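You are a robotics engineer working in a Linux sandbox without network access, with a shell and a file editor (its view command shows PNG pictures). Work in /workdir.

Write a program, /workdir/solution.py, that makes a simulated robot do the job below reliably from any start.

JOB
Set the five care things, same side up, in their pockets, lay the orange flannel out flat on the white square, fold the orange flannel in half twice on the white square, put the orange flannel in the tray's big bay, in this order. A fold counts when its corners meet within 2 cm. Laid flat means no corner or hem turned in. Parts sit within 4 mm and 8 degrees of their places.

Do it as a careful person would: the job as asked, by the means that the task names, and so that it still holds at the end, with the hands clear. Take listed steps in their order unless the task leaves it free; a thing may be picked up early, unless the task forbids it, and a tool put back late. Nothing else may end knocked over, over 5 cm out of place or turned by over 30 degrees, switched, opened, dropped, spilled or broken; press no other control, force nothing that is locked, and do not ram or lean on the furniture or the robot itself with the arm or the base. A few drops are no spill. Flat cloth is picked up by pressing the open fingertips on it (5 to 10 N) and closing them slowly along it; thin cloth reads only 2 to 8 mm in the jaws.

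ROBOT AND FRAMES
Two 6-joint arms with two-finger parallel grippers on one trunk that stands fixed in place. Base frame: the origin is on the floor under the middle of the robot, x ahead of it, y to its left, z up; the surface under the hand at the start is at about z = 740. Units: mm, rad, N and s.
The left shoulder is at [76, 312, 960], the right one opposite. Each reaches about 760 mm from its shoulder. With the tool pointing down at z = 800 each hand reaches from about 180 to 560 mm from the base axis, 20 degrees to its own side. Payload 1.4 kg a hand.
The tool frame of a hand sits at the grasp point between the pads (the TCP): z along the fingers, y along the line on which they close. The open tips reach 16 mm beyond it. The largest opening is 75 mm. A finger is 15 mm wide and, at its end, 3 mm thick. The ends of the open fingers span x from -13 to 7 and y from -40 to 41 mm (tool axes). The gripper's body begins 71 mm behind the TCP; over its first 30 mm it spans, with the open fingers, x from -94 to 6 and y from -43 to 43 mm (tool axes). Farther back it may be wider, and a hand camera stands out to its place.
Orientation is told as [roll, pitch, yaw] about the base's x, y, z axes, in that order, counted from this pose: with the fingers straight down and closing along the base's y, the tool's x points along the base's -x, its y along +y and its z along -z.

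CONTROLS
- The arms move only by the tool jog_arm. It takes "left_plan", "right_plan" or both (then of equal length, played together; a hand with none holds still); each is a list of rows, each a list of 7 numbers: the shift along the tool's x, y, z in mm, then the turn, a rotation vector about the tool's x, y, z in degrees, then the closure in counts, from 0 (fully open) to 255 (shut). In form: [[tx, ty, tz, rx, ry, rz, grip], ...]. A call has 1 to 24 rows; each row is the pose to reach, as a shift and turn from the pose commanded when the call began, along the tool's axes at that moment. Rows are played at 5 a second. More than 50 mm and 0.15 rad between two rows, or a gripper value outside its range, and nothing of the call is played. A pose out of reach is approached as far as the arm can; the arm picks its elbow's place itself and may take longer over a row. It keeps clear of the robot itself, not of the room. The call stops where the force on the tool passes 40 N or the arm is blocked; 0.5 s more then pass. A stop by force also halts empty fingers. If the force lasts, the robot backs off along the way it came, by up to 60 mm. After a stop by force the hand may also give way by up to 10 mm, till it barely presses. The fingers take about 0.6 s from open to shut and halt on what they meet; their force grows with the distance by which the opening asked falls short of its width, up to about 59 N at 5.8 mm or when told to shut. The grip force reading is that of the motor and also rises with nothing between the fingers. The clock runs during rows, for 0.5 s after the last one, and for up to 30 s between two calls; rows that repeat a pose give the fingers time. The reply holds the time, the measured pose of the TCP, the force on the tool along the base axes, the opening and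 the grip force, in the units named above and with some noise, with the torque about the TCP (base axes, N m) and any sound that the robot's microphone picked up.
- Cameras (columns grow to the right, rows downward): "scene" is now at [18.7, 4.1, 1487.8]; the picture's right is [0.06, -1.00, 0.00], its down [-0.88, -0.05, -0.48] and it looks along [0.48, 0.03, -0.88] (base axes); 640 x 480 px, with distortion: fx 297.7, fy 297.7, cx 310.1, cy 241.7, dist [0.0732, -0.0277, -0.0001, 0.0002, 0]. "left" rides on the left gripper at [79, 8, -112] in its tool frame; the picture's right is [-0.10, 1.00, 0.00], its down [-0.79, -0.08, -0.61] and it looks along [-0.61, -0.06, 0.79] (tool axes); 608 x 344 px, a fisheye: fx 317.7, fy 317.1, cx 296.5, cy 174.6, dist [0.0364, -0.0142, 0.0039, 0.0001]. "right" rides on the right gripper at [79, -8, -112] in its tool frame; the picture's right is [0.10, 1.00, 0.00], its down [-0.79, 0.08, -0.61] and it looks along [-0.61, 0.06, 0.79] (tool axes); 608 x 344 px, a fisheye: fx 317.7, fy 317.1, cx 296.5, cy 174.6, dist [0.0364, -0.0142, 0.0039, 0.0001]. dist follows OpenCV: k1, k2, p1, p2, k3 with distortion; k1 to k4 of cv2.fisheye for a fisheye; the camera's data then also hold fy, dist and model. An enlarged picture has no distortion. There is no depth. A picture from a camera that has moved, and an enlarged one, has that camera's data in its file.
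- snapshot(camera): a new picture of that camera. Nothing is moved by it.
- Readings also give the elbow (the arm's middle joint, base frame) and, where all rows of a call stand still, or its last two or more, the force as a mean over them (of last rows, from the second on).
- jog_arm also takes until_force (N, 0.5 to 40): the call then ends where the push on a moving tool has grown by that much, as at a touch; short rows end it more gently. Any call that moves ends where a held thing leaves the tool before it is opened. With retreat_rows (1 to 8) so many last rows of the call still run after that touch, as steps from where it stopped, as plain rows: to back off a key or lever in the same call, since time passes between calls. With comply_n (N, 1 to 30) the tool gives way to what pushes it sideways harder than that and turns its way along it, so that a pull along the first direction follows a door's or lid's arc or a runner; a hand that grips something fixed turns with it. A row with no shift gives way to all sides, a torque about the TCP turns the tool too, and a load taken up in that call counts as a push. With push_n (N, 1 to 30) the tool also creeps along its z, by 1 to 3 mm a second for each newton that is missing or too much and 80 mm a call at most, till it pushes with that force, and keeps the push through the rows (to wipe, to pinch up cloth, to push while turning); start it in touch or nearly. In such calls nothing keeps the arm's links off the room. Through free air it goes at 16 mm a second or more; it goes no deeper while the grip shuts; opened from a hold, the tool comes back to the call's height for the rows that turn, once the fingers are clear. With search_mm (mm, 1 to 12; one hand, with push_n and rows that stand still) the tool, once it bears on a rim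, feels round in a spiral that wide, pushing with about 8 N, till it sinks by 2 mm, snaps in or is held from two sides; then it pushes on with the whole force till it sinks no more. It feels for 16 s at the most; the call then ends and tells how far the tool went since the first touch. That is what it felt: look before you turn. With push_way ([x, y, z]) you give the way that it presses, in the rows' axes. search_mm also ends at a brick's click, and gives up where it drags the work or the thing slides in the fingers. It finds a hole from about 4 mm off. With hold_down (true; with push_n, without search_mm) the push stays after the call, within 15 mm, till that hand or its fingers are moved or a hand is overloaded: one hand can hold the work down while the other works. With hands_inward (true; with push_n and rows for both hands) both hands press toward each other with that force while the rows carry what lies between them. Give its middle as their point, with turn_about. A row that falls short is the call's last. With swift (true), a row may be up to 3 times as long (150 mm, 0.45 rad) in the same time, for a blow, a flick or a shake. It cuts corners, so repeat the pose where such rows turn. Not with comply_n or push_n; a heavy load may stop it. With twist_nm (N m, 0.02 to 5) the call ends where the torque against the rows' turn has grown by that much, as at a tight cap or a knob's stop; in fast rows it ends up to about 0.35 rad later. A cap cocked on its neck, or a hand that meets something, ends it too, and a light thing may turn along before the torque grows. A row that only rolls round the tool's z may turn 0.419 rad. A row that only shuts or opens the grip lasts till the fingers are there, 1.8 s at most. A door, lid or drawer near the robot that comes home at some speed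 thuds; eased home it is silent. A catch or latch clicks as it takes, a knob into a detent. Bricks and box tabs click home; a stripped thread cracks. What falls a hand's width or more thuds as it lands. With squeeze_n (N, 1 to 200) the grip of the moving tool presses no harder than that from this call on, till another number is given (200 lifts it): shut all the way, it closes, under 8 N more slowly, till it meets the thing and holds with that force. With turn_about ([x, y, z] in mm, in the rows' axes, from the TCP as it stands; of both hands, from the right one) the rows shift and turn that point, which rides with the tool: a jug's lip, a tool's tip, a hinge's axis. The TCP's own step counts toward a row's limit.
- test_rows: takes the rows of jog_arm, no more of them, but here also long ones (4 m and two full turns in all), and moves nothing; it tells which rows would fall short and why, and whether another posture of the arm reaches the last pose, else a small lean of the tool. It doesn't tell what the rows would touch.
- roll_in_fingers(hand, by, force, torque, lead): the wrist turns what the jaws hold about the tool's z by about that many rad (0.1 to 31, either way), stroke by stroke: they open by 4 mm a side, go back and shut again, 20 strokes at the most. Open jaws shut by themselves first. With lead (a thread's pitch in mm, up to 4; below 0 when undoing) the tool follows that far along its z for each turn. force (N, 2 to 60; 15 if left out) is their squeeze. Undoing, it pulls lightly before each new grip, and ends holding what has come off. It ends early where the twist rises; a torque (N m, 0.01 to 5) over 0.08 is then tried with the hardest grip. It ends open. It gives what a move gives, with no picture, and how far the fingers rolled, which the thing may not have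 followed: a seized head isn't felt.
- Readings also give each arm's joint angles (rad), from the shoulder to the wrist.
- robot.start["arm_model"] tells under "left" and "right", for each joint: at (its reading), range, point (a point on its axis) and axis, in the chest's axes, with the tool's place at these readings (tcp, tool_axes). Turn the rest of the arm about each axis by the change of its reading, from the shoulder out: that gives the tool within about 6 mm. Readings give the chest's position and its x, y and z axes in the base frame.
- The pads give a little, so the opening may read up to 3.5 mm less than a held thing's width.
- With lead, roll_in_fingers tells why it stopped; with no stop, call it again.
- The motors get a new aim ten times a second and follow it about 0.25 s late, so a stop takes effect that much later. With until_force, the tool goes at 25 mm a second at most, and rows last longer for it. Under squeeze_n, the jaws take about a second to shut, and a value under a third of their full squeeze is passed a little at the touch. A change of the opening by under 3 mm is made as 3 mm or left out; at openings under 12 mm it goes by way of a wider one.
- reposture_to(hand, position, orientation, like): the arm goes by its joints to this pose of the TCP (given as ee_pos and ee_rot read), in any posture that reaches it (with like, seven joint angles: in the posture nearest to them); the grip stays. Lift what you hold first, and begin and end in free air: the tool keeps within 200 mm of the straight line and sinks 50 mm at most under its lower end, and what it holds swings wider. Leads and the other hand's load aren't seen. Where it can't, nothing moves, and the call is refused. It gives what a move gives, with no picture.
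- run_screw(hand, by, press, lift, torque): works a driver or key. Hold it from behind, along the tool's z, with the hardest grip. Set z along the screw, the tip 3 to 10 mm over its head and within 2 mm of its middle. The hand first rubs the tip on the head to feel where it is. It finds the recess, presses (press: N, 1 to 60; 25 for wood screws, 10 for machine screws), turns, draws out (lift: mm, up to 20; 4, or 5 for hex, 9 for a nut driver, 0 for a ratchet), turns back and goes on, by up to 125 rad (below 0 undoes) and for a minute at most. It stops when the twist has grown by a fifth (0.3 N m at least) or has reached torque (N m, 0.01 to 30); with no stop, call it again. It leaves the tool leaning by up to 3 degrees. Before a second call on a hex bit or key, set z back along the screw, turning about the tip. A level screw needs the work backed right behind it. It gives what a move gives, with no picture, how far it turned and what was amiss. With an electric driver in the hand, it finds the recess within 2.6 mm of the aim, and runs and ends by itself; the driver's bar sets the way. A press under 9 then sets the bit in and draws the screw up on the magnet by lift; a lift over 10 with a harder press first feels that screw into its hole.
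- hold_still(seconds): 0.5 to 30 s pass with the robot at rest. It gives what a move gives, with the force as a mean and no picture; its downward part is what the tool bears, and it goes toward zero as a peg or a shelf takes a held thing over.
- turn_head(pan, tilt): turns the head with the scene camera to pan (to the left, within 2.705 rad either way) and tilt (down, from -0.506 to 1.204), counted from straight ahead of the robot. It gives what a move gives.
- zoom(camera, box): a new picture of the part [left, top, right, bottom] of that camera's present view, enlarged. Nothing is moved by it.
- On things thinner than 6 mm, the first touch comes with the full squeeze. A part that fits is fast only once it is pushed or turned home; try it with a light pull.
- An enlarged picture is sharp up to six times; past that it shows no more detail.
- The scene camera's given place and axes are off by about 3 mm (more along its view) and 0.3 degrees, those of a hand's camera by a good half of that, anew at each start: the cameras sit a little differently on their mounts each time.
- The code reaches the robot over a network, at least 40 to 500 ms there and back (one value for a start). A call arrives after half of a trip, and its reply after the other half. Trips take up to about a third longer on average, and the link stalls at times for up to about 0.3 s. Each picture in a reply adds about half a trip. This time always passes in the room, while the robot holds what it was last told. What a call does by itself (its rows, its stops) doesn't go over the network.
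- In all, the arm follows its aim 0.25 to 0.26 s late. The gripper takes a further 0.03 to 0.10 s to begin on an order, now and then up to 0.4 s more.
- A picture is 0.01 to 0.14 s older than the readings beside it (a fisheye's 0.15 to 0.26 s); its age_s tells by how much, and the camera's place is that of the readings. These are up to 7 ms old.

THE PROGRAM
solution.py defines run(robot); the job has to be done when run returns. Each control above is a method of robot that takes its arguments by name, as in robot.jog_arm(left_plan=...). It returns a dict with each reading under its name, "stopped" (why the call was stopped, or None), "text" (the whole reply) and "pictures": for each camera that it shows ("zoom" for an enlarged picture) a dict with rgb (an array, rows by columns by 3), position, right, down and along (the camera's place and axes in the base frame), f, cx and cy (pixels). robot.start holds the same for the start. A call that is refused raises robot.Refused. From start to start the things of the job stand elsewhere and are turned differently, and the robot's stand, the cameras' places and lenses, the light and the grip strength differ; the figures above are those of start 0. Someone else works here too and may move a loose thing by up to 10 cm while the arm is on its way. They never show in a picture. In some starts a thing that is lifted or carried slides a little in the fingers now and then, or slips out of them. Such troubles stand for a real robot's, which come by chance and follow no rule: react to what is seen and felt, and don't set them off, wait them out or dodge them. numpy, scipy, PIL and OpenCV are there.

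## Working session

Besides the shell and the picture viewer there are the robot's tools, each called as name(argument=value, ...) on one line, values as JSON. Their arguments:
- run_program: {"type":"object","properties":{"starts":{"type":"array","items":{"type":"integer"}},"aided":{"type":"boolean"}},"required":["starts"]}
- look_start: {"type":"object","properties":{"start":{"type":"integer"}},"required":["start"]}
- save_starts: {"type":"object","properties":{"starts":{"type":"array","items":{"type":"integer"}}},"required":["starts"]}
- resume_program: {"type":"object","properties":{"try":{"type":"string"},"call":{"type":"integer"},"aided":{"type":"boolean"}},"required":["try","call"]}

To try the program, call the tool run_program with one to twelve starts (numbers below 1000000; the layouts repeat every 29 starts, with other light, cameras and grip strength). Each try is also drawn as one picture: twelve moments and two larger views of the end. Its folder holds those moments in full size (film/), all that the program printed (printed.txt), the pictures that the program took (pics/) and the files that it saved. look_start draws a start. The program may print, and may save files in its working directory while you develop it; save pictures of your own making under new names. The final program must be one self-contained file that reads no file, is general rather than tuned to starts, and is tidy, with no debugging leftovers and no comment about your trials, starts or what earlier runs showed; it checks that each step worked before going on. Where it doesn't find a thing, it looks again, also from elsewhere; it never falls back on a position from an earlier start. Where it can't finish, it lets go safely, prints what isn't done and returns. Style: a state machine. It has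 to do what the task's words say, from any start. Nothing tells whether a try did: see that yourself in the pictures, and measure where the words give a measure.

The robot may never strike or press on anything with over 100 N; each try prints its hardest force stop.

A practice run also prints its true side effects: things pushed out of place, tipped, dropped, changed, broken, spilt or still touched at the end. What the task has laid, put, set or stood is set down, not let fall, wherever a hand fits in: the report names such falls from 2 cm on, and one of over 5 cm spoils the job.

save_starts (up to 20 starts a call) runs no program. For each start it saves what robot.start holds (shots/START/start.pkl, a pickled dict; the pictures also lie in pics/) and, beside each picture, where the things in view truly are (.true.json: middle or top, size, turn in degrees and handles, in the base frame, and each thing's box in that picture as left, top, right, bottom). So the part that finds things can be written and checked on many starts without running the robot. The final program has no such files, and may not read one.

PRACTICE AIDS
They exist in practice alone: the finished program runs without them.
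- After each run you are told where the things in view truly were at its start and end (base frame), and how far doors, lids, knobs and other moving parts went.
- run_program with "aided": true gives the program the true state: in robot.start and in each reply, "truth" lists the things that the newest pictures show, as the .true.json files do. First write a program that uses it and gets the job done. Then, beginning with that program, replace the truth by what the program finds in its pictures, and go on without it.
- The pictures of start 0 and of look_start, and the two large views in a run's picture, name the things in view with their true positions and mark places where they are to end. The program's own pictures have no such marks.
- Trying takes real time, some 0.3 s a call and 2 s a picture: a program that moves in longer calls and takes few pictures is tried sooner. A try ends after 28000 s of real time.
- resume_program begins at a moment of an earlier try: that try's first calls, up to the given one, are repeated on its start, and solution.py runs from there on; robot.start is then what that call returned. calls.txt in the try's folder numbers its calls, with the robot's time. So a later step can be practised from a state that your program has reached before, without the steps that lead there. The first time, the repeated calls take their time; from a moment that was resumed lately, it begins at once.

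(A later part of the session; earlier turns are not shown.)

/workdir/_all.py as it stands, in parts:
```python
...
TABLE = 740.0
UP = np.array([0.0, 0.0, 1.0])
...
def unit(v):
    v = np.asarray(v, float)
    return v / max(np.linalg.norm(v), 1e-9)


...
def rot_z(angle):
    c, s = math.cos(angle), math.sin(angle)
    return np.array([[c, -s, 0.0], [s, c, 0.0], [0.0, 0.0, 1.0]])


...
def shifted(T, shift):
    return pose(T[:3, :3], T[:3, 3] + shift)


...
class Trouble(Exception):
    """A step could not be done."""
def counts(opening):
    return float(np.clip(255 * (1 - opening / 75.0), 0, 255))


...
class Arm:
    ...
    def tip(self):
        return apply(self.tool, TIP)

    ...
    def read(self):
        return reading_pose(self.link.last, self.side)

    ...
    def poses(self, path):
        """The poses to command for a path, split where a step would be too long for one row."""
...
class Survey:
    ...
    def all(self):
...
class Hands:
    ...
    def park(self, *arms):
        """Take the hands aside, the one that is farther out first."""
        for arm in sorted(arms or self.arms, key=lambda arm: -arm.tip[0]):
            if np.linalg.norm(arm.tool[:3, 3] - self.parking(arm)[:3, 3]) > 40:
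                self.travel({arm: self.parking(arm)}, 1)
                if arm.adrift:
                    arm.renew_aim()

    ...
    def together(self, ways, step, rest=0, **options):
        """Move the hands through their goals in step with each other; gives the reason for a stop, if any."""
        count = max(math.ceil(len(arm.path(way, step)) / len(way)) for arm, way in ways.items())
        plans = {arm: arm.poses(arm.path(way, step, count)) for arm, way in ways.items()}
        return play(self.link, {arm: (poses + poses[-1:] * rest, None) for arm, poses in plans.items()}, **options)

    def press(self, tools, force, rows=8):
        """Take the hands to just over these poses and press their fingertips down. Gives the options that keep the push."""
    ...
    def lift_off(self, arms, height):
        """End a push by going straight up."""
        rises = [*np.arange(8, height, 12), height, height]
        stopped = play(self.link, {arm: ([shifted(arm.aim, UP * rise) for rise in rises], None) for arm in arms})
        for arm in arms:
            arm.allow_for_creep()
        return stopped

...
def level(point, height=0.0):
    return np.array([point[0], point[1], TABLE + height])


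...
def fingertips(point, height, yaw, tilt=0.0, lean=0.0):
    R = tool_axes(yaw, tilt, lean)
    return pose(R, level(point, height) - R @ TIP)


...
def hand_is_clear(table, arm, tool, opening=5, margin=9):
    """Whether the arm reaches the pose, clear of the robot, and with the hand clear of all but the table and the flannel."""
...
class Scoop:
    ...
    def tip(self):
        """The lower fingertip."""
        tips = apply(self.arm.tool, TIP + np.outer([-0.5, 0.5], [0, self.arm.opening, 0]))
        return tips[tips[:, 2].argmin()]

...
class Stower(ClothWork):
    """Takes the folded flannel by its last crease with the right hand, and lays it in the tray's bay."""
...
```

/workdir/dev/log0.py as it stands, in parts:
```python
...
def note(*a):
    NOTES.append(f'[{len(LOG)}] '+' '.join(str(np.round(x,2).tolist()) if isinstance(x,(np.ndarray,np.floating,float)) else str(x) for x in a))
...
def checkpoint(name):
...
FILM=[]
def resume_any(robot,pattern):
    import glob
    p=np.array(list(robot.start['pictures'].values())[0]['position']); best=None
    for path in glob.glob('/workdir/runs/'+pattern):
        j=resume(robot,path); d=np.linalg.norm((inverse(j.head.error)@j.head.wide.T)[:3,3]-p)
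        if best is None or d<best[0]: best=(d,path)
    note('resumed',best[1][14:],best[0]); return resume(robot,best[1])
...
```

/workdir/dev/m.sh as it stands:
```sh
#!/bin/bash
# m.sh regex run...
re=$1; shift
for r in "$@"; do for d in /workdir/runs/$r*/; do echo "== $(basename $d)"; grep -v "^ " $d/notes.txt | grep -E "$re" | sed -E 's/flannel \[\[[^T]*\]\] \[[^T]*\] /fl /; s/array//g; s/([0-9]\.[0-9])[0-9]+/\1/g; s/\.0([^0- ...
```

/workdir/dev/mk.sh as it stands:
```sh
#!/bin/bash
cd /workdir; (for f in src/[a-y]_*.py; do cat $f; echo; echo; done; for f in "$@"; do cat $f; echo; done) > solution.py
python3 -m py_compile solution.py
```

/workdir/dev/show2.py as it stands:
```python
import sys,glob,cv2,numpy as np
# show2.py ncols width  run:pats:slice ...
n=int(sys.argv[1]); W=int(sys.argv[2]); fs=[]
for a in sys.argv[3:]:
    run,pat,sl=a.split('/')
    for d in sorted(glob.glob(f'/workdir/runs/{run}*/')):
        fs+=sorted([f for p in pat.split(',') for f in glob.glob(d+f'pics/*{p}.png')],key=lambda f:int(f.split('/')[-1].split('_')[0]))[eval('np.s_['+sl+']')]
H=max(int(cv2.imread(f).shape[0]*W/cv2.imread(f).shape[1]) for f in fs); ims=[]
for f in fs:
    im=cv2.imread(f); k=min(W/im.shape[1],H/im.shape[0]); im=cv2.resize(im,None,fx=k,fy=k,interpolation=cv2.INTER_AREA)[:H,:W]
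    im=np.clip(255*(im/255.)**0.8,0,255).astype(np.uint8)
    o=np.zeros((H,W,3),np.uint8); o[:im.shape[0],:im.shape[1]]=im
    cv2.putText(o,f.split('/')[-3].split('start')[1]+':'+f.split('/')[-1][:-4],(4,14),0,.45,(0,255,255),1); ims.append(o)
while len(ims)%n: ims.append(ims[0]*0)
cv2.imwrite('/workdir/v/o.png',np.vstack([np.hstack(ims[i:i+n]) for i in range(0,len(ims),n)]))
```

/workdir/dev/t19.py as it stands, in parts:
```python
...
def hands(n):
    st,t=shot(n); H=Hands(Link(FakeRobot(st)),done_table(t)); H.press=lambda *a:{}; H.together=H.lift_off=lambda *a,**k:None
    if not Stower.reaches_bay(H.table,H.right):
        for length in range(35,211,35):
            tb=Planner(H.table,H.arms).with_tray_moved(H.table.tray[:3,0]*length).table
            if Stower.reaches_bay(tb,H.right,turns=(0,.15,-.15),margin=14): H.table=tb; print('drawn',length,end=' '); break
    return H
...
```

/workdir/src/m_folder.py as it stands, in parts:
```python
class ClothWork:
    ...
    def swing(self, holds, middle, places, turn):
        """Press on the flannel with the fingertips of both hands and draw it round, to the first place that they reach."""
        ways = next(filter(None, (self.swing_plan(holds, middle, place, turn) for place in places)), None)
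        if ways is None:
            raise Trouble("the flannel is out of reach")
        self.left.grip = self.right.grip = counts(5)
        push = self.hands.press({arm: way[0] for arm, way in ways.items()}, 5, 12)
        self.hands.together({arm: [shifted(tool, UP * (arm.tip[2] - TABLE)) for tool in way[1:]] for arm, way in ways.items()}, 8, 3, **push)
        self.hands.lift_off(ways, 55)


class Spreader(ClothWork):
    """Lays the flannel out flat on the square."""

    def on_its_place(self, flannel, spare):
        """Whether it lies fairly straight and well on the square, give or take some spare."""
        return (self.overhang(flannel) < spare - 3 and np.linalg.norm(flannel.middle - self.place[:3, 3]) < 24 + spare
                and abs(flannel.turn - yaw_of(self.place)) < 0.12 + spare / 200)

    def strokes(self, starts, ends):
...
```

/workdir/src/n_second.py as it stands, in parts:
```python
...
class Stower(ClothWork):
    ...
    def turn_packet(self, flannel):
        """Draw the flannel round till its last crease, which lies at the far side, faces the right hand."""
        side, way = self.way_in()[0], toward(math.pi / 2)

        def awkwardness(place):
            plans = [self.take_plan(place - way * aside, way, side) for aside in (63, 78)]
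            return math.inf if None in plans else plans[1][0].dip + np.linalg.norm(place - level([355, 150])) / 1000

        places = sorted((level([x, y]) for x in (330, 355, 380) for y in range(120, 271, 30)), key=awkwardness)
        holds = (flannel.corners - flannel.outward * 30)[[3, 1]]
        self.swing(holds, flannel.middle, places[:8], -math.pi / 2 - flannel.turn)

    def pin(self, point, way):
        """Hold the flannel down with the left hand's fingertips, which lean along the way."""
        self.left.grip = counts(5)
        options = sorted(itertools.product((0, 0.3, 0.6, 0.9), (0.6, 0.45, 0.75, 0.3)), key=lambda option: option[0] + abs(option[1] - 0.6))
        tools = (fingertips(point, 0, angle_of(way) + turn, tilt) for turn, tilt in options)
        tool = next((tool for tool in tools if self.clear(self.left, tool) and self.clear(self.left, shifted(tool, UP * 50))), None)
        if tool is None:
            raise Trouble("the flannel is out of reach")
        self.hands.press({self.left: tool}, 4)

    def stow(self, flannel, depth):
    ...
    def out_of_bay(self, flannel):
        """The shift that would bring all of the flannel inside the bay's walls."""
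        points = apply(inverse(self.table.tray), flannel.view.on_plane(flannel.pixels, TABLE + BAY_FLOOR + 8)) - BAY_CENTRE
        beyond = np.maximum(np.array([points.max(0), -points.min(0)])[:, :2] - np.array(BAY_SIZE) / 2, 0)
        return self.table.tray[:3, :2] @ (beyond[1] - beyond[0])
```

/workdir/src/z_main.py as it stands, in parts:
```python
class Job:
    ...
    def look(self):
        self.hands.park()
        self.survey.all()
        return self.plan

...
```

```bash
cd /workdir && cat src/g_plan.py src/f_scene.py
```

```text
PAD = np.array([1.5, 0.0, 9.0])
PLATFORM_EDGE, PLATFORM_TOP = 160.0, 895.0
HAND_BODY = np.array([[x, y, z] for x in (-94, -40, 13) for y in (-60, -30, 0, 30, 60) for z in (-68, -100)]
                     + [[x, y, z] for x in (60, 102) for y in (-28, 0, 28) for z in (-95, -135)]
                     + [[x, y, z] for x in (-85, -5) for y in (-40, 40) for z in (-130, -170)], float)
FINGER_SKIN = np.array([[x, y, z] for z, back, thick in ((16, -2, 3), (8, -8, 4), (0, -14, 5), (-12, -22, 9),
                                                        (-25, -31, 14), (-45, -46, 20))
                        for x in (6.5, (6.5 + back) / 2, back) for y in (0, thick)], float)


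def hand_points(opening, half_width=60.0):
    finger = FINGER_SKIN + [0, opening / 2, 0]
    return np.vstack([finger, finger * [1, -1, 1], np.clip(HAND_BODY, [-200, -half_width, -200], [200, half_width, 0])])


class Thing:
    """One care thing: its kind, its pose, the pocket that it sits in, if any, and whether it was well seen."""

    def __init__(self, kind, T, pocket=None, sure=False):
        self.kind, self.T, self.pocket, self.sure = kind, T, pocket, sure

    def covers(self, point, margin=0.0):
        return plan_distance(apply(inverse(self.T), point), self.kind.size, self.kind.corner) < margin


class Table:
    """What is known to lie on the table."""

    def __init__(self, tray, square):
        self.tray, self.square, self.things = tray, square, []
        self.cloth, self.bay_empty, self.mishaps = None, True, []

    def pocket_pose(self, pocket):
        return self.tray @ pose(np.eye(3), [*pocket, POCKET_FLOOR])

    def free_pockets(self, kind):
        return [p for p in kind.pockets if all(thing.pocket != p for thing in self.things)]

    def move_tray(self, tray):
        for thing in self.things:
            thing.T = tray @ inverse(self.tray) @ thing.T if thing.pocket else thing.T
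        self.tray = tray

    def on_tray(self, point):
        return plan_distance(apply(inverse(self.tray), point), TRAY_SIZE, 8) < 0

    def solids(self, points, skip):
        """For each solid on the table but the skipped ones: how far the points are beside it, and its top."""
        blocks = [(thing.T, thing.kind.size, thing.kind.corner) for thing in self.things if thing not in skip]
        for T, size, corner in blocks + ([] if self.cloth is None or "cloth" in skip else [(*self.cloth, 0.0)]):
            yield plan_distance((points - T[:3, 3]) @ rot_z(yaw_of(T)), size, corner), T[2, 3] + size[2]
        if "tray" not in skip:
            local = apply(inverse(self.tray), points)
            outside = plan_distance(local, TRAY_SIZE, 8)
            yield np.maximum(outside, -plan_distance(local - BAY_CENTRE, BAY_SIZE, 0)), TABLE + TRAY_TOP
            yield outside, TABLE + BAY_FLOOR
        yield points[..., 0] - PLATFORM_EDGE, PLATFORM_TOP

    def clearance(self, points, *skip):
        """How far the nearest of the points is from the table and all solids."""
        gaps = [np.maximum(beside, points[:, 2] - top).min() for beside, top in self.solids(points, skip)]
        return min(points[:, 2].min() - TABLE, *gaps)

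    def room(self, points, *skip):
        """How far the nearest of the points is, sideways, from all solids."""
        return min(beside.min() for beside, _ in self.solids(points, skip))

    def lifts(self, points, margin, *skip):
        """By how much each set of points has to be raised to clear everything by the margin."""
        lifts = [np.where(beside < margin + 4, top - points[..., 2], -np.inf).max(-1)
                 for beside, top in self.solids(points, skip)]
        return np.max(lifts + [TABLE - points[..., 2].min(-1)], 0) + margin


class Grasp:
    """A way to hold a thing: the jaws close across one of its two level axes and are tilted about it."""

    TILTS = (0.0, 0.12, -0.12, 0.24, -0.24, 0.36, -0.36, 0.46, 0.54, 0.62, 0.7, 0.77, 0.84)
    SPARE_TO_TAKE, SPARE_TO_LEAVE, BACK = 21.0, 9.0, 45.0

    def __init__(self, kind, across, tilt, height=None, turns=(0.0, math.pi)):
        self.kind, self.across, self.tilt, self.turns = kind, across, tilt, np.array(turns)
        self.width, self.height = kind.size[across], height or kind.grip
        self.key = (id(kind), across, tilt, self.height, turns)

    @classmethod
    def pairs(cls, kind, after):
        """The grasps to take a thing with, each with the same hold as it is when the thing is left.
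        One that lies on its side is set upright by tilting the jaws through a right angle."""
        if after is not kind:
            return [(cls(kind, 0, sense * tilt, turns=(turn,)), cls(after, kind.across, sense * (tilt - math.pi / 2), after.height / 2))
                    for sense, turn in ((1, math.pi), (-1, 0.0)) for tilt in (0.72, 0.785, 0.85)]
        sides = (0, 1) if kind is ERASER else (0,)
        return [(grasp, grasp) for grasp in (cls(kind, across, tilt) for tilt in cls.TILTS for across in sides)]

    def headings(self, arm, T):
        if self.kind.round:
            return arm.bearing(T[:3, 3]) + np.radians([0, 20, -20, 45, -45, 70, -70, 90, -90])
        return yaw_of(T) + (1 - self.across) * math.pi / 2 + self.turns

    def tool(self, T, heading, back=0.0, rise=0.0):
        R = tool_axes(heading, self.tilt)
        return pose(R, apply(T, [0, 0, self.height]) + UP * rise - R @ (PAD + [0, 0, back]))

    def cost(self, table, arm, thing, T, heading, leaving):
        """How awkward it is to take or leave the thing at the pose T; None if it can't be done."""
        tool, on_tray = self.tool(T, heading), table.on_tray(T[:3, 3])
        q = arm.easy_joints(tool, 0.75 if on_tray and leaving else 0.55)
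        away = self.tool(T, heading, self.BACK, 10)
        if q is None or any(arm.easy_joints(goal, 0.5) is None for goal in (away, shifted(tool, UP * 45))):
            return None
        points = hand_points(self.width + (self.SPARE_TO_LEAVE if leaving else self.SPARE_TO_TAKE))
        gap = min(table.clearance(apply(goal, points), thing) for goal in (shifted(tool, UP * 9 * on_tray), away))
        if gap < 3:
            return None
        roll = wrap(heading - arm.bearing(T[:3, 3]))
        mishaps = sum(1.5 if abs(wrap(heading - way)) < 0.2 else 0.7
                      for place, way in table.mishaps if way is not None and np.linalg.norm(place - T[:2, 3]) < 20)
        return mishaps + 0.15 * roll ** 2 + (8 if on_tray else 3) * max(0, 1.15 - q[2]) ** 2 + (max(0, 12 - gap) / 7) ** 2


class Leg:
    """One arm takes a thing and leaves it: in a pocket, or on the table for the next leg."""

    def __init__(self, cost, arm, thing, grasps, headings, goal, pocket):
        self.cost, self.arm, self.thing, self.grasps = cost, arm, thing, grasps
        self.headings, self.goal, self.pocket = headings, goal, pocket


class Drag:
    """Fingertips move a thing or the tray along the table: from behind it, or pressed on its top."""

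    def __init__(self, arm, tool, shift, opening):
        self.arm, self.tool, self.shift, self.opening = arm, tool, shift, opening
        self.thing, self.outcome, self.on_top = None, None, False


def pushed(T, size, contact, shift):
    """The poses that a block goes through while a fingertip that sticks to a point of it makes the shift."""
    poses, steps = [], math.ceil(np.linalg.norm(shift) / 15)
    for _ in range(steps):
        lever = np.cross(UP, T[:3, :3] @ contact) / math.sqrt(size[:2] @ size[:2] / 15)
        slide = np.linalg.solve(np.eye(3) + np.outer(lever, lever), shift / steps)
        T = nudged(T, [*slide, 0, 0, lever @ slide / math.sqrt(size[:2] @ size[:2] / 15)])
        poses.append(T)
    return poses


class Planner:
    """Finds the easiest ways to get things into their pockets."""

    RELAY_COST, AWKWARD, HARD_TO_TAKE = 1.0, 2.2, 4.2

    def __init__(self, table, arms):
        self.table, self.arms, self.known = table, arms, {}

    def berth(self, arm, thing, grasp, T, leaving):
        """The cost and the hand's heading of the best way to take or leave a thing at the pose, or None."""
        key = (arm.side, id(thing), grasp.key, T.tobytes(), leaving)
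            near = np.linalg.norm(T[:2, 3] - arm.kin.foot) < 545 + 230 * abs(grasp.tilt)
            options = [(grasp.cost(self.table, arm, thing, T, heading, leaving), heading)
                       for heading in (grasp.headings(arm, T) if near else [])]
            self.known[key] = min((option for option in options if option[0] is not None), default=None)

    def ease(self, thing, T, leaving):
        """The least cost of taking or leaving a thing at a pose."""
        options = [(self.berth(arm, thing, grasp, T, leaving), grasp)
                   for arm in self.arms for grasp, _ in Grasp.pairs(thing.kind, thing.kind)]
        return min((berth[0] + 4 * grasp.tilt ** 2 for berth, grasp in options if berth), default=math.inf)

    def leg(self, thing, start, goal, after, pocket=None):
        best = None
        for arm in self.arms:
            for grasps in Grasp.pairs(thing.kind, after):
                cost = 0.2 * grasps[0].across + grasps[0].tilt ** 2 * (4 if pocket else 1.5)
                take = (best is None or cost < best.cost) and self.berth(arm, thing, grasps[0], start, False)
                leave = take and self.berth(arm, thing, grasps[1], goal, True)
                if leave and (best is None or cost + take[0] + leave[0] < best.cost):
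                    best = Leg(cost + take[0] + leave[0], arm, thing, grasps, (take[1], leave[1]), goal, pocket)
        return best

    def nearest_arm(self, T):
        return min(self.arms, key=lambda arm: np.linalg.norm(T[:2, 3] - arm.kin.foot))

    def free_poses(self, thing, kind, arms, turns):
        """Free places on the table that suit the arms, the handiest first."""
        places = []
        for x, y, z in ground_grid((250, -480), (620, 481), TABLE, 30.0).reshape(-1, 3):
            strain = sum((max(0, abs(np.linalg.norm([x, y] - arm.kin.foot) - 390) - 60) / 100) ** 2 for arm in arms)
            bearing = np.mean([arm.bearing((x, y)) for arm in arms])
            for rank, turn in enumerate(turns if strain < 6 else ()):
                T = flat_pose(x, y, bearing + math.pi / 2 + turn)
                room = self.table.room(apply(T, kind.hull), thing)
                if room > 18:
                    detour = np.linalg.norm(T[:2, 3] - thing.T[:2, 3]) / 2000
                    places.append((strain + (max(0, 55 - room) / 30) ** 2 + 0.05 * rank + detour, len(places), T))
        places = [T for _, _, T in sorted(places)]
        return places[:4] + places[4:60:5] + places[60:300:21]

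    def two_legs(self, thing, places, after, goal, goal_kind, pocket):
        firsts = []
        for T in places:
            first = self.leg(thing, thing.T, T, after)
            second = first and self.leg(thing, T, T if goal is None else goal, goal_kind, pocket)
            if second:
                first.cost += second.cost + self.RELAY_COST
                firsts.append(first)
                if len(firsts) == 3:
                    break
        return firsts

    def to_pocket(self, thing):
        """The first leg of the easiest way into a free pocket, with the cost of the whole way; or None."""
        legs, kind = [], thing.kind
        for pocket in self.table.free_pockets(kind):
            goal = self.table.pocket_pose(pocket)
            direct = self.leg(thing, thing.T, goal, kind, pocket)
            legs += [direct] if direct else []
            least = self.ease(thing, goal, True) + self.RELAY_COST
            if least < min((leg.cost for leg in legs), default=math.inf):
                arms = [self.nearest_arm(thing.T), self.nearest_arm(goal)]
                places = self.free_poses(thing, kind, arms, (0.0,) if kind.round else (0.0, 0.5, -0.5))
                legs += self.two_legs(thing, places, kind, goal, kind, pocket)
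        return min(legs, key=lambda leg: leg.cost, default=None)

    def set_upright(self, thing):
        """The leg that rights a thing that lies on its side, or that turns it so that it can be righted."""
        kind, arms = thing.kind, [self.nearest_arm(thing.T)]
        quarter = math.pi / 2
        for T in self.free_poses(thing, kind.upright, arms, (0.0,) if kind.upright.round else (0.0, quarter)):
            leg = self.leg(thing, thing.T, T, kind.upright)
            if leg:
                return leg
        places = self.free_poses(thing, kind, arms, (0.0, quarter, -quarter))
        return min(self.two_legs(thing, places, kind, None, kind.upright, None), key=lambda leg: leg.cost, default=None)

    def sweeps(self, arm, tool, shift, opening, *skip):
        """Whether the arm can take its fingertips along the shift without the hand meeting anything else."""
        if any(arm.easy_joints(shifted(tool, move), 0.42) is None for move in (0, UP * 30, shift, shift + UP * 30)):
            return False
        points = apply(tool, hand_points(opening))
        return self.table.clearance(np.vstack([points + shift * s for s in np.linspace(0, 1, 6)]), *skip) > 2

    def drag_thing(self, thing, contact, shift):
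        """The plainest way to move a thing by the contact point: from behind, or pressing on its top or far edge."""
        postures = [(0.0, tilt, 0.0) for tilt in np.arange(0, 0.85, 0.12)]
        postures += [(side * math.pi / 2, 0.0, -side * lean) for side in (1, -1) for lean in np.arange(0, 1.15, 0.14)]
        arm, on_top = self.nearest_arm(thing.T), contact[2] > thing.kind.height - 5
        for roll, tilt, lean in sorted(postures, key=lambda p: abs(p[0]) / 2 + p[1] + abs(p[2])):
            R, opening = tool_axes(arm.bearing(thing.T[:3, 3]) + roll, tilt, lean), 4.0 if roll or on_top else 18.0
            for gap in (0,) if on_top else (12, 20, 28, 36):
                tool, way = pose(R, apply(thing.T, contact) - unit(shift) * gap - R @ TIP), shift + unit(shift) * gap
                if on_top or self.table.clearance(apply(tool, hand_points(opening))) > 7:
                    if self.sweeps(arm, tool, way, opening, thing):
                        drag = Drag(arm, tool, way, opening)
                        drag.thing, drag.on_top = thing, on_top
                        return drag
                    break
        return None

    def draw_nearer(self, thing):
        """A drag that brings a thing to where it is easier to take, or turns it so; or None."""
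        kind, arm, options = thing.kind, self.nearest_arm(thing.T), []
        for turn in np.radians([0, 25, -25, 50, -50, 75, -75]):
            way = -rot_z(arm.bearing(thing.T[:3, 3]) + turn)[:, 0]
            contacts, back = [(np.array([0, 0, kind.height]), 4.0)] * (kind is TIN), -way @ thing.T[:3, :3]
            for along in (0, 40, -40) if kind is BRUSH else (0,):
                line = [0, along, 10] + np.arange(70.0)[:, None] * back
                side = line[(plan_distance(line, kind.size, kind.corner) > 0).argmax()]
< truncated lines 272-276 >
...        break
                    if i % 3 == 2:
                        ease = min(self.ease(thing, T, False), 9) + np.linalg.norm(T[:2, 3] - arm.kin.foot) / 500
                        options.append((cost + ease + i / 8, len(options), contact, way * 15 * (i + 1), T))
        drags = ((self.drag_thing(thing, contact, shift), outcome) for _, _, contact, shift, outcome in sorted(options))
        failed = sum(np.linalg.norm(place - thing.T[:2, 3]) < 20 for place, way in self.table.mishaps if way is None)
        drags = list(itertools.islice((pair for pair in drags if pair[0]), 3 * failed + 1))
        if not drags or failed > 3:
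            return None
        drag, drag.outcome = drags[-1]
        return drag

    def tray_can_go(self, shift):
        outline = apply(self.table.tray, box_edges(0, 0, 0, *TRAY_SIZE, 0, step=12).points)
        seated = [thing for thing in self.table.things if self.table.on_tray(thing.T[:3, 3])]
        at_first = self.table.room(outline, "tray", *seated)
        sweep = np.vstack([outline + shift * s for s in np.linspace(0.2, 1, 9)])
        return self.table.room(sweep, "tray", *seated) > min(10, at_first - 1)

    def tray_drag(self, push):
        """A drag that pushes the tray by one of its walls with the fingers spread; push: along one of its axes."""
        tray, way = self.table.tray, unit(push)
        if not self.tray_can_go(tray[:3, :3] @ push):
            return None
        outside = TRAY_BALANCE * abs(way[1]) - way * [*TRAY_SIZE, 0] / 2
        inside = BAY_CENTRE + [50 * abs(way[1]), 0, 0] + way * [*BAY_SIZE, 0] / 2
        seated = [thing for thing in self.table.things if thing.pocket]
        for tilt in (0, 0.12, -0.12, 0.24, -0.24, 0.36, -0.36, 0.48, 0.6, 0.72):
            for arm, wall, gap in itertools.product(self.arms, [outside] + [inside] * self.table.bay_empty, (14, 22, 30)):
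                point = apply(tray, wall - way * gap + UP * 13)
                bearing = arm.bearing(point)
                tool = tips_at(point, bearing + wrap(yaw_of(tray) + math.pi / 2 * abs(way[1]) - bearing, math.pi), tilt)
                points = apply(inverse(tray) @ tool, hand_points(70.0))
                spare = ((wall - points[points[:, 2] < TRAY_TOP + 2]) @ way).min()
                shift = tray[:3, :3] @ (push + way * spare)
                if self.table.clearance(apply(tray, points)) > 6 and self.sweeps(arm, tool, shift, 70.0, "tray", *seated):
                    drag = Drag(arm, tool, shift, 70.0)
                    drag.outcome = tray @ pose(np.eye(3), push)
                    return drag
        return None

    def with_tray_moved(self, shift):
        table = copy.copy(self.table)
        table.things = [copy.copy(thing) if thing.pocket else thing for thing in table.things]
        table.move_tray(shifted(table.tray, shift))
        return Planner(table, self.arms)

    def draw_tray(self, thing):
        """The shortest drag of the tray that makes one of the thing's pockets easy to reach, or None."""
        for length, way in itertools.product(range(35, 211, 35), ([-1, 0, 0], [1, 0, 0], [0, -1, 0], [0, 1, 0])):
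            shift = self.table.tray[:3, :3] @ way * length
            for pocket in self.table.free_pockets(thing.kind) if shift[0] < 0 and self.tray_can_go(shift) else ():
                ease = self.with_tray_moved(shift).ease(thing, shifted(self.table.pocket_pose(pocket), shift), True)
                drag = ease < self.AWKWARD - 0.7 and self.tray_drag(np.array(way) * length)
                if drag:
                    return drag
        return None

    def tray_back(self, shift):
        """A short drag that takes the tray on along the larger part of the shift, or along the other; or None."""
        parts = sorted(np.diag(shift @ self.table.tray[:3, :3]), key=np.linalg.norm, reverse=True)
        drags = (self.tray_drag(part * min(1, 85 / np.linalg.norm(part))) for part in parts if np.linalg.norm(part) > 14)
        return next((drag for drag in drags if drag), None)

    def next_step(self, things):
        """A leg or a drag that brings one of the things on, the earlier ones first; or None."""
        awkward = []
        for thing in things:
            pockets = map(self.table.pocket_pose, self.table.free_pockets(thing.kind))
            if self.ease(thing, thing.T, False) > self.HARD_TO_TAKE:
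                step = self.draw_nearer(thing)
            elif thing.kind.upright is not thing.kind:
                step = self.set_upright(thing)
            elif min(self.ease(thing, pocket, True) for pocket in pockets) > self.AWKWARD:
                step = self.draw_tray(thing)
            else:
                step = self.to_pocket(thing)
            if step:
                return step
            awkward.append(thing)
        steps = (self.set_upright(thing) if thing.kind.upright is not thing.kind
                 else self.to_pocket(thing) or self.out_of_the_way(thing) for thing in awkward)
        return next((step for step in steps if step), None)

    def out_of_the_way(self, thing):
        """A leg that clears the table between the tray and the robot of a thing whose pocket is out of reach."""
        def in_the_way(T):
            return abs(T[1, 3] - self.table.tray[1, 3]) < 270
        if in_the_way(thing.T):
            for T in self.free_poses(thing, thing.kind, self.arms, (0.0,)):
                leg = not in_the_way(T) and self.leg(thing, thing.T, T, thing.kind)
                if leg:
                    return leg
        return None
def table_colour(view, otherwise=None):
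    """The log colour of the blue table in a picture, if it shows enough of it."""
    colours = np.log(view.rgb[::3, ::3].reshape(-1, 3) + 4.0)
    blue = colours[(colours[:, 2] - colours[:, 0] > 0.25) & (colours[:, 1] > 3.4)]
    return np.median(blue, 0) if len(blue) > 1500 or otherwise is None else otherwise


def tints(view):
    """Red against green, blue against green and brightness, as logs, less those of the table."""
    if not hasattr(view, "tints"):
        c = np.log(cv2.GaussianBlur(view.rgb.astype(np.float32), (0, 0), 0.7) + 4) - np.float32(view.table)
        view.tints = np.dstack([c[..., 0] - c[..., 1], c[..., 2] - c[..., 1], c[..., 1]])
    return view.tints


def likeness(colours, tint, spread=(0.08, 0.09, 0.3)):
    """How near colours are to a range of tints, given by its two ends."""
    first, last = np.float32(tint) / np.float32(spread)
    off, span = colours / np.float32(spread) - first, last - first
    off = off - np.clip(off @ span / (span @ span), 0, 1)[..., None] * span
    return np.exp(-0.5 * (off ** 2).sum(-1))


def cloth_mask(view, grow=0):
    colours = tints(view)
    mask = (colours[..., 0] > 0.6) & (colours[..., 1] < -0.68) & (colours[..., 0] - colours[..., 1] > 1.32)
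    return cv2.dilate(np.uint8(mask) * 255, np.ones((2 * grow + 1,) * 2))


def ground_grid(low, high, z, step):
    x, y = np.meshgrid(np.arange(low[0], high[0], step), np.arange(low[1], high[1], step), indexing="ij")
    return np.dstack([x, y, np.full_like(x, z)])


def from_above(view, image, grid):
    """What an image of the view shows at the points of a grid; nought where they are out of sight."""
    pixels = view.project(grid)
    seen = view.inside(pixels, 0) & ((grid - view.T[:3, 3]) @ view.T[:3, 2] > 0)
    values = sample(image, pixels)
    values[~seen] = 0
    return values


def best_places(image, grid, size, corner, yaws, count, band=(-np.inf, -1.0), ring=(3.0, 11.0)):
    """Where a rounded rectangle is best filled (in a band of distances from its outline) and ringed by nothing."""
    step = grid[1, 0, 0] - grid[0, 0, 0]
    half = step * math.ceil((math.hypot(*size[:2]) / 2 + ring[1]) / step)
    patch = ground_grid((-half, -half), (half + step / 2, half + step / 2), 0, step)
    scores = []
    for yaw in yaws:
        d = plan_distance(patch @ rot_z(yaw), size, corner)
        inner, outer = (d > band[0]) & (d < band[1]), (d > ring[0]) & (d < ring[1])
        kernel = np.float32(inner / inner.sum() - 0.8 * outer / outer.sum())
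        scores.append(cv2.filter2D(image, -1, kernel, borderType=cv2.BORDER_CONSTANT))
    score, turn, places = np.max(scores, 0), np.argmax(scores, 0), []
    for _ in range(count):
        i = np.unravel_index(score.argmax(), score.shape)
        places.append((float(score[i]), grid[i][0], grid[i][1], yaws[turn[i]]))
        score[np.linalg.norm(grid - grid[i], axis=-1) < max(size[:2]) * 0.6] = -1
    return places


def likely_places(view, kind, low, high, count, base=0.0, step=2.0):
    """Poses within a region at which the picture has the colour and shape of the kind's top."""
    grid = ground_grid(low, high, TABLE + base + kind.height - 2, step)
    image = likeness(from_above(view, tints(view), grid), kind.tint)
    yaws = [0.0] if kind.round else np.arange(0, math.pi, math.pi / 24)
    return [flat_pose(x, y, yaw, TABLE + base)
            for score, x, y, yaw in best_places(image, grid, kind.size - 3, kind.corner - 1.5, yaws, count) if score > 0.06]


def fit_thing(view, kind, guess, spread=(6, 6, 0.01, 1e-4, 1e-4, 0.15), reach=5.0, above=-1.0, axes=np.eye(3)):
    """Fit a thing's pose to a picture; gives the pose and how well it matches (0 to 1).
    spread: how far it may be off the guess, along and about the given axes."""
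    scale = view.f[0] / np.linalg.norm(guess[:3, 3] - view.T[:3, 3])
    reaches = [max(1.0, scale * reach * share) for share in (1, 0.7, 0.5, 0.3, 0.2, 0.12, 0.1)]
    views = [(view, lambda thing, camera: kind.edges(thing, camera, above), getattr(view, "hidden", None))]
    middle = apply(guess, [0, 0, kind.grip])
    x, _, share, count = fit_edges(views, lambda x, i: (nudged(guess, x, middle), view.T), np.zeros(6),
                                   lambda x: (x.reshape(2, 3) @ axes).ravel() / spread, reaches)
    T = nudged(guess, x, middle)
    top = ground_grid((-0.3, -0.3), (0.31, 0.31), 1, 0.1).reshape(-1, 3) * kind.size
    colour = np.median(from_above(view, tints(view), apply(T, top)), 0)
    shade = 1.5 if view.model == "fisheye" else 0.45
    tint = min(1.0, 2 * float(likeness(colour, kind.tint, (0.13, 0.13, shade))))
    return T, share * tint * min(1.0, count / 25)


class Head:
    """The scene camera."""

    TABLE_LOW, TABLE_HIGH = (190.0, -720.0), (900.0, 720.0)

    def __init__(self, link):
        self.link, self.error, self.wide = link, np.eye(4), None

    def overview(self):
        self.wide = View(self.link.call("snapshot", camera="scene")["pictures"]["scene"])
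        self.wide.T = self.error @ self.wide.T
        self.wide.table = table_colour(self.wide)
        return self.wide

    def close_up(self, points):
        """An enlarged picture that shows all these points."""
        pixels = self.wide.project(np.asarray(points, float))
        low, high = pixels.min(0), pixels.max(0)
        half = min(79, math.ceil(max(14, *((high - low) / [8, 6] + 1)))) * np.array([4, 3])
        middle = np.clip((low + high) / 2, half, [640, 480] - half).round()
        box = [int(v) for v in (*(middle - half), *(middle + half))]
        view = View(self.link.call("zoom", camera="scene", box=box)["pictures"]["zoom"])
        view.T, view.table = self.error @ view.T, self.wide.table
        return view

    def close_up_of(self, T, size, margin=20):
        return self.close_up(apply(T, [[x * (size[0] / 2 + margin), y * (size[1] / 2 + margin), 10]
                                       for x in (-1, 1) for y in (-1, 1)]))

    def guess_tray(self):
        grid = ground_grid(self.TABLE_LOW, self.TABLE_HIGH, TABLE + 14, 5.0)
        image = likeness(from_above(self.wide, tints(self.wide), grid), TRAY_TINT, (0.09, 0.12, 0.5))
        _, x, y, yaw = best_places(image, grid, TRAY_SIZE, 8, np.radians(np.arange(0, 180, 3.0)), 1, ring=(5, 25))[0]
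        return flat_pose(x, y, yaw)

    def guess_square(self):
        grid = ground_grid(self.TABLE_LOW, self.TABLE_HIGH, TABLE, 4.0)
        bright = cv2.morphologyEx(np.log(self.wide.rgb.min(2) + np.float32(4)), cv2.MORPH_TOPHAT, np.ones((7, 7)))
        image = np.minimum(from_above(self.wide, bright, grid), 0.5)
        size = (SQUARE_OUTER, SQUARE_OUTER)
        _, x, y, yaw = best_places(image, grid, size, 0, np.radians(np.arange(-45, 45, 2.5)), 1, (-9, 2), (8, 16))[0]
        return flat_pose(x, y, yaw)

    @staticmethod
    def fit_flat(view, model, guess, reaches=(16, 12, 8, 6, 4, 3, 2, 1.5, 1), hidden=None):
        start = np.array([guess[0, 3], guess[1, 3], yaw_of(guess)])
        x, _, share, _ = fit_edges([(view, model, hidden)], lambda x, i: (flat_pose(*x), view.T), start,
                                   lambda x: (x - start) / [20, 20, 0.2], reaches)
        return flat_pose(*x), share

    def find_tray(self):
        """The tray's pose, how well it matches, and the picture it was fitted in."""
        guess = self.guess_tray()
        view = self.close_up_of(guess, TRAY_SIZE, 30)
        fits = [self.fit_flat(view, tray_edges, guess @ pose(rot_z(turn), [0, 0, 0])) for turn in (0, math.pi)]
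        return (*max(fits, key=lambda fit: fit[1]), view)

    def tape_edges(self, square, _):
        """The tape's edges, but for those behind the robot's own platform."""
        return TAPE[apply(square, TAPE.points)[:, 0] > self.TABLE_LOW[0] + 5]

    def find_square(self):
        guess = self.guess_square()
        view = self.close_up_of(guess, (SQUARE_OUTER, SQUARE_OUTER), 30)
        view.hidden = cloth_mask(view, 3)
        fits = [self.fit_flat(view, self.tape_edges, shifted(guess, [x, 0, 0]), (6, 4, 3, 2, 1.5, 1), view.hidden)
                for x in (0, -7, 7, -14, 14, -21, 21)]
        return (*max(fits, key=lambda fit: fit[1]), view)

    def find_fixtures(self):
        """The poses of the tray and of the square, or None. Their known sizes correct the camera's tilt and height."""
        self.overview()
        tray, tray_share, tray_view = self.find_tray()
        square, square_share, square_view = self.find_square()
        note('fixtures', tray[:2, 3], tray_share, square[:2, 3], math.degrees(yaw_of(square)), square_share)  #D
        if tray_share < 0.45 or square_share < 0.45:
            return None
        views = [(tray_view, tray_edges, None), (square_view, self.tape_edges, square_view.hidden)]
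        start = np.array([*tray[:2, 3], yaw_of(tray), *square[:2, 3], yaw_of(square), 0, 0, 0])
        pivot = (tray[:3, 3] + square[:3, 3]) / 2

        def camera_error(x):
            return nudged(np.eye(4), [0, 0, x[6], x[7], x[8], 0], pivot)

        x = fit_edges(views, lambda x, i: (flat_pose(*x[3 * i:3 * i + 3]), camera_error(x) @ views[i][0].T), start,
                      lambda x: (x - start) / [10, 10, 0.1, 10, 10, 0.1, 4, 0.005, 0.005], (2, 1.5, 1, 1))[0]
        self.error = camera_error(x) @ self.error
        note('camera', x[:2], x[3:5], math.degrees(x[5]), x[6], np.degrees(x[7:]))  #D
        return flat_pose(*x[:3]), flat_pose(*x[3:6])
```

```bash
cd /workdir && cat > dev/c2.py <<'EOF'
@guarded
def run(robot):
    j=resume_any(robot,'126_*/ck_f2.pkl'); f=Stower(j.hands,j.head); FILM.append(1); L=f.left
    note(L.kin.range)
    fl=f.look(); turn=-math.pi/2-fl.turn; yaw=fl.turn+math.pi/4; place=level([345,190])
    L.grip=0
    tools=[fingertips(fl.middle+(place-fl.middle)*s,0,yaw+turn*s) for s in np.linspace(0,1,7)]
    push=f.hands.press({L:tools[0]},8,12)
    f.hands.together({L:[shifted(t,UP*(L.tip[2]-TABLE)) for t in tools[1:]]},10,3,**push)
    note(L.force,L.torque)
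    f.hands.lift_off([L],55); j.hands.park(); fl=f.look(); checkpoint('packet')
EOF
dev/mk.sh dev/log0.py src/z_main.py dev/c2.py
```

```text
(no output)
```

resume_program(try="126_start6", call=293, aided=true)

```text
start 6: the program ran to its end; ended at 644 s after 11 calls; force stops 0; side effects: none; picture: runs/128_start6/film.png
truly, at the start (base frame, mm): wooden care tray middle [347.0, -151.0, 751.0], turned 83.0 degrees; small wax tin middle [298.0, 447.0, 753.0], turned -70.0 degrees; crepe eraser middle [304.0, -412.0, 754.0], turned 3.0 degrees; small wax tin middle [663.0, -275.0, 753.0], turned 16.0 degrees; cream jar middle [620.0, 274.0, 764.0], turned -89.0 degrees; welt brush middle [548.0, 495.0, 758.0], turned -154.0 degrees; orange flannel middle [491.0, 185.0, 749.0], its own corners [[398.0, 99.0, 741.0], [533.0, 30.0, 743.0], [588.0, 272.0, 741.0], [446.0, 336.0, 741.0]], 57% lying open; white square top [347.0, 180.0, 740.0], turned -90.0 degrees; tray's big bay top [339.0, -217.0, 745.0], turned 83.0 degrees
truly, at the end (base frame, mm): wooden care tray middle [347.0, -151.0, 751.0], turned 83.0 degrees; small wax tin middle [286.0, -78.0, 762.0], turned -161.0 degrees; crepe eraser middle [294.0, -11.0, 763.0], turned 83.0 degrees; small wax tin middle [423.0, -93.0, 762.0], turned 43.0 degrees; cream jar middle [355.0, -87.0, 773.0], turned -138.0 degrees; welt brush middle [399.0, -24.0, 767.0], turned -97.0 degrees; orange flannel middle [337.0, 200.0, 746.0], its own corners [[281.0, 255.0, 741.0], [275.0, 253.0, 743.0], [273.0, 248.0, 745.0], [272.0, 246.0, 749.0]], 26% lying open; white square top [347.0, 180.0, 740.0], turned -90.0 degrees; tray's big bay top [339.0, -217.0, 745.0], turned 83.0 degrees
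EXC
```

```bash
cd /workdir && dev/m.sh '.' 128; python3 dev/show2.py 2 500 128/zoom/:
```

```text
== 128_start6
[0] resumed 126_start6/ck_f2.pkl 0.0
[0] [[-2.5,3],[-1.5,2],[0,3],[-1.5,1.5],[0,3.1],[-2,2]]
[2] fl 126 TRUE2 max 12 rel [3,-8] [2,-11] [1,-9] at [259,135,741]
[4] pressed (([-0.8,-0.7,2.5]),([-0.5,0.8,6.9]))
[6] [-2.1,0.4,9.3] [0.1,-0.1,0.1]
[11] fl 121 TRUE2 max 15 rel [-6,-2] [-8,-7] [-9,-9] at [281,255,741]
[11] Traceback (most recent call last):
AttributeError: Can't get local object 'resume.<locals>.Box'
```

View /workdir/v/o.png

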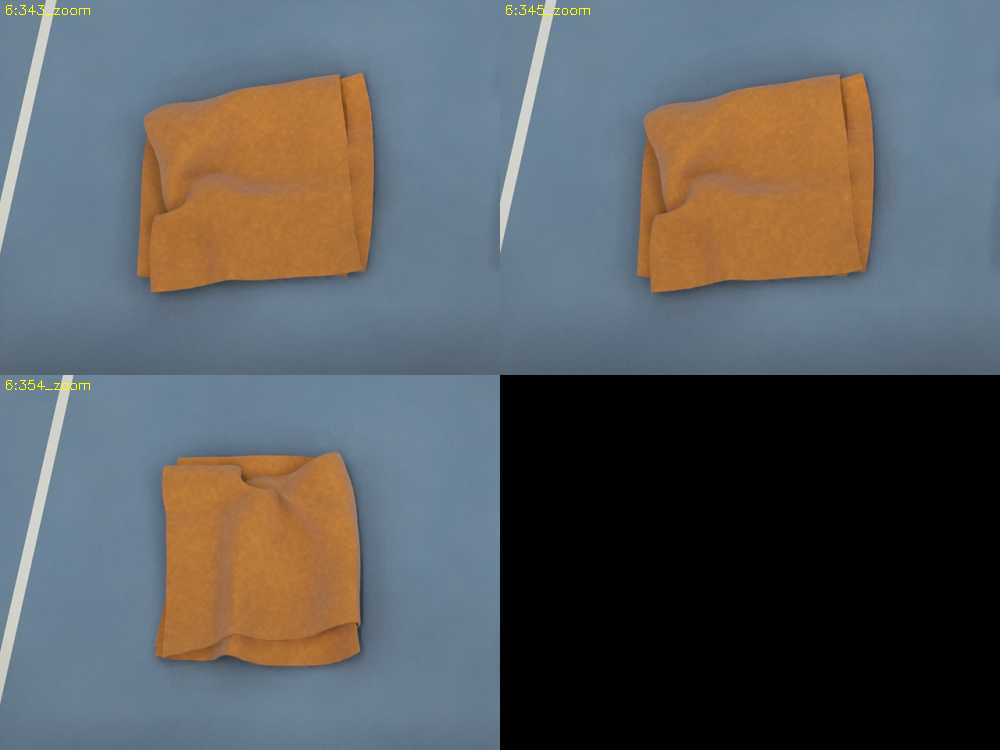

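```bash
cd /workdir && python3 - <<'EOF'
import re
s=open('src/n_second.py').read()
a=s.index('        places = sorted((level([x, y]) for x in (330, 355, 380)')
b=s.index('    def pin(self')
s=s[:a]+'''        places = sorted((level([x, y]) for x in (330, 355, 380) for y in range(120, 271, 30)), key=awkwardness)
        middle, turn = flannel.middle, -math.pi / 2 - flannel.turn
        hold = unit(flannel.corners[0] - middle) * 12
        spins = ([fingertips(middle + (place - middle) * s + rot_z(turn * s) @ hold, 0, flannel.turn + yaw + turn * s) for s in np.linspace(0, 1, 7)]
                 for place in places for yaw in (math.pi / 4, -math.pi / 4))
        spin = next((tools for tools in spins if all(hand_is_clear(self.table, self.left, tool, 75) for tool in tools)), None)
        if spin is None:
            raise Trouble("the flannel is out of reach")
        self.left.grip = counts(75)
        self.draw_along({self.left: spin}, 8)

'''+s[b:]
s=s.replace('"""Draw the flannel round till its last crease, which lies at the far side, faces the right hand."""','"""Spin the flannel under the open left hand till its last crease, now at the far side, faces the right hand."""')
open('src/n_second.py','w').write(s)
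s=open('src/m_folder.py').read()
a=s.index('        push = self.hands.press({arm: way[0] for arm, way in ways.items()}, 5, 12)')
b=s.index('class Spreader')
s=s[:a]+'''        self.draw_along(ways, 5)

    def draw_along(self, ways, force):
        """Press the fingertips on the flannel and take them through these poses."""
        push = self.hands.press({arm: way[0] for arm, way in ways.items()}, force, 12)
        self.hands.together({arm: [shifted(tool, UP * (arm.tip[2] - TABLE)) for tool in way[1:]] for arm, way in ways.items()}, 8, 3, **push)
        self.hands.lift_off(ways, 55)


'''+s[b:]
open('src/m_folder.py','w').write(s)
EOF
cat > dev/c2.py <<'EOF'
@guarded
def run(robot):
    j=resume_any(robot,'126_*/ck_f2.pkl'); f=Stower(j.hands,j.head); FILM.append(1); j.folder=None
    f.turn_packet(f.look()); j.hands.park(); fl=f.look(); checkpoint('packet')
    f.stow(fl,22); j.hands.park(); note(f.out_of_bay(f.look())); checkpoint('in')
EOF
dev/mk.sh dev/log0.py src/z_main.py dev/c2.py
```

```text
(no output)
```

resume_program(try="126_start6", call=293, aided=true)

```text
start 6: the program ran to its end; ended at 722 s after 46 calls; force stops 0; side effects: none; picture: runs/129_start6/film.png
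truly, at the start (base frame, mm): wooden care tray middle [347.0, -151.0, 751.0], turned 83.0 degrees; small wax tin middle [298.0, 447.0, 753.0], turned -70.0 degrees; crepe eraser middle [304.0, -412.0, 754.0], turned 3.0 degrees; small wax tin middle [663.0, -275.0, 753.0], turned 16.0 degrees; cream jar middle [620.0, 274.0, 764.0], turned -89.0 degrees; welt brush middle [548.0, 495.0, 758.0], turned -154.0 degrees; orange flannel middle [491.0, 185.0, 749.0], its own corners [[398.0, 99.0, 741.0], [533.0, 30.0, 743.0], [588.0, 272.0, 741.0], [446.0, 336.0, 741.0]], 57% lying open; white square top [347.0, 180.0, 740.0], turned -90.0 degrees; tray's big bay top [339.0, -217.0, 745.0], turned 83.0 degrees
truly, at the end (base frame, mm): wooden care tray middle [347.0, -151.0, 751.0], turned 83.0 degrees; small wax tin middle [286.0, -78.0, 762.0], turned -161.0 degrees; crepe eraser middle [294.0, -11.0, 763.0], turned 83.0 degrees; small wax tin middle [423.0, -93.0, 762.0], turned 43.0 degrees; cream jar middle [355.0, -87.0, 773.0], turned -138.0 degrees; welt brush middle [399.0, -24.0, 767.0], turned -97.0 degrees; orange flannel middle [337.0, -213.0, 758.0], its own corners [[388.0, -180.0, 746.0], [386.0, -168.0, 746.0], [403.0, -165.0, 746.0], [397.0, -153.0, 748.0]], 26% lying open; white square top [347.0, 180.0, 740.0], turned -90.0 degrees; tray's big bay top [339.0, -217.0, 745.0], turned 83.0 degrees
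```

```bash
cd /workdir && dev/m.sh '.' 129; python3 dev/show2.py 4 400 129/zoom/-8:
```

```text
== 129_start6
[0] resumed 126_start6/ck_f2.pkl 0.0
[2] fl 126 TRUE2 max 12 rel [3,-8] [2,-11] [1,-9] at [259,135,741]
[4] pressed (([-1.7,-0.2,2.7]),([0.2,1.  ,7.4]))
[12] fl 120 TRUE2 max 15 rel [-8,-2] [-9,-1] [-11,-4] at [290,305,741]
[12] checkpoint packet 12
[15] pressed (([-2.1,-0,2.9]),([-1.3 ,1.1,4.3]))
[18] pressed (([-2 ,-0,5.9 ]),([-0.7,-2.4,3.4]))
[19] slid 6 -0.7 -3 [-0.7,-8.3,3.9]
[26] shut right 8.2 15.3
[28] shut right 3.4 56.7
[32] beneath 0 3.1
[36] snap TRUE2 max 26 rel [-3,-2] [-6,6] [-19,1] at [289,275,819]
[41] snap TRUE2 max 28 rel [-1,11] [16,14] [15,23] at [388,-180,746]
[46] fl 109 TRUE2 max 29 rel [-2,12] [15,15] [9,27] at [388,-180,746]
[46] [0,0,0]
[46] checkpoint in 46
```

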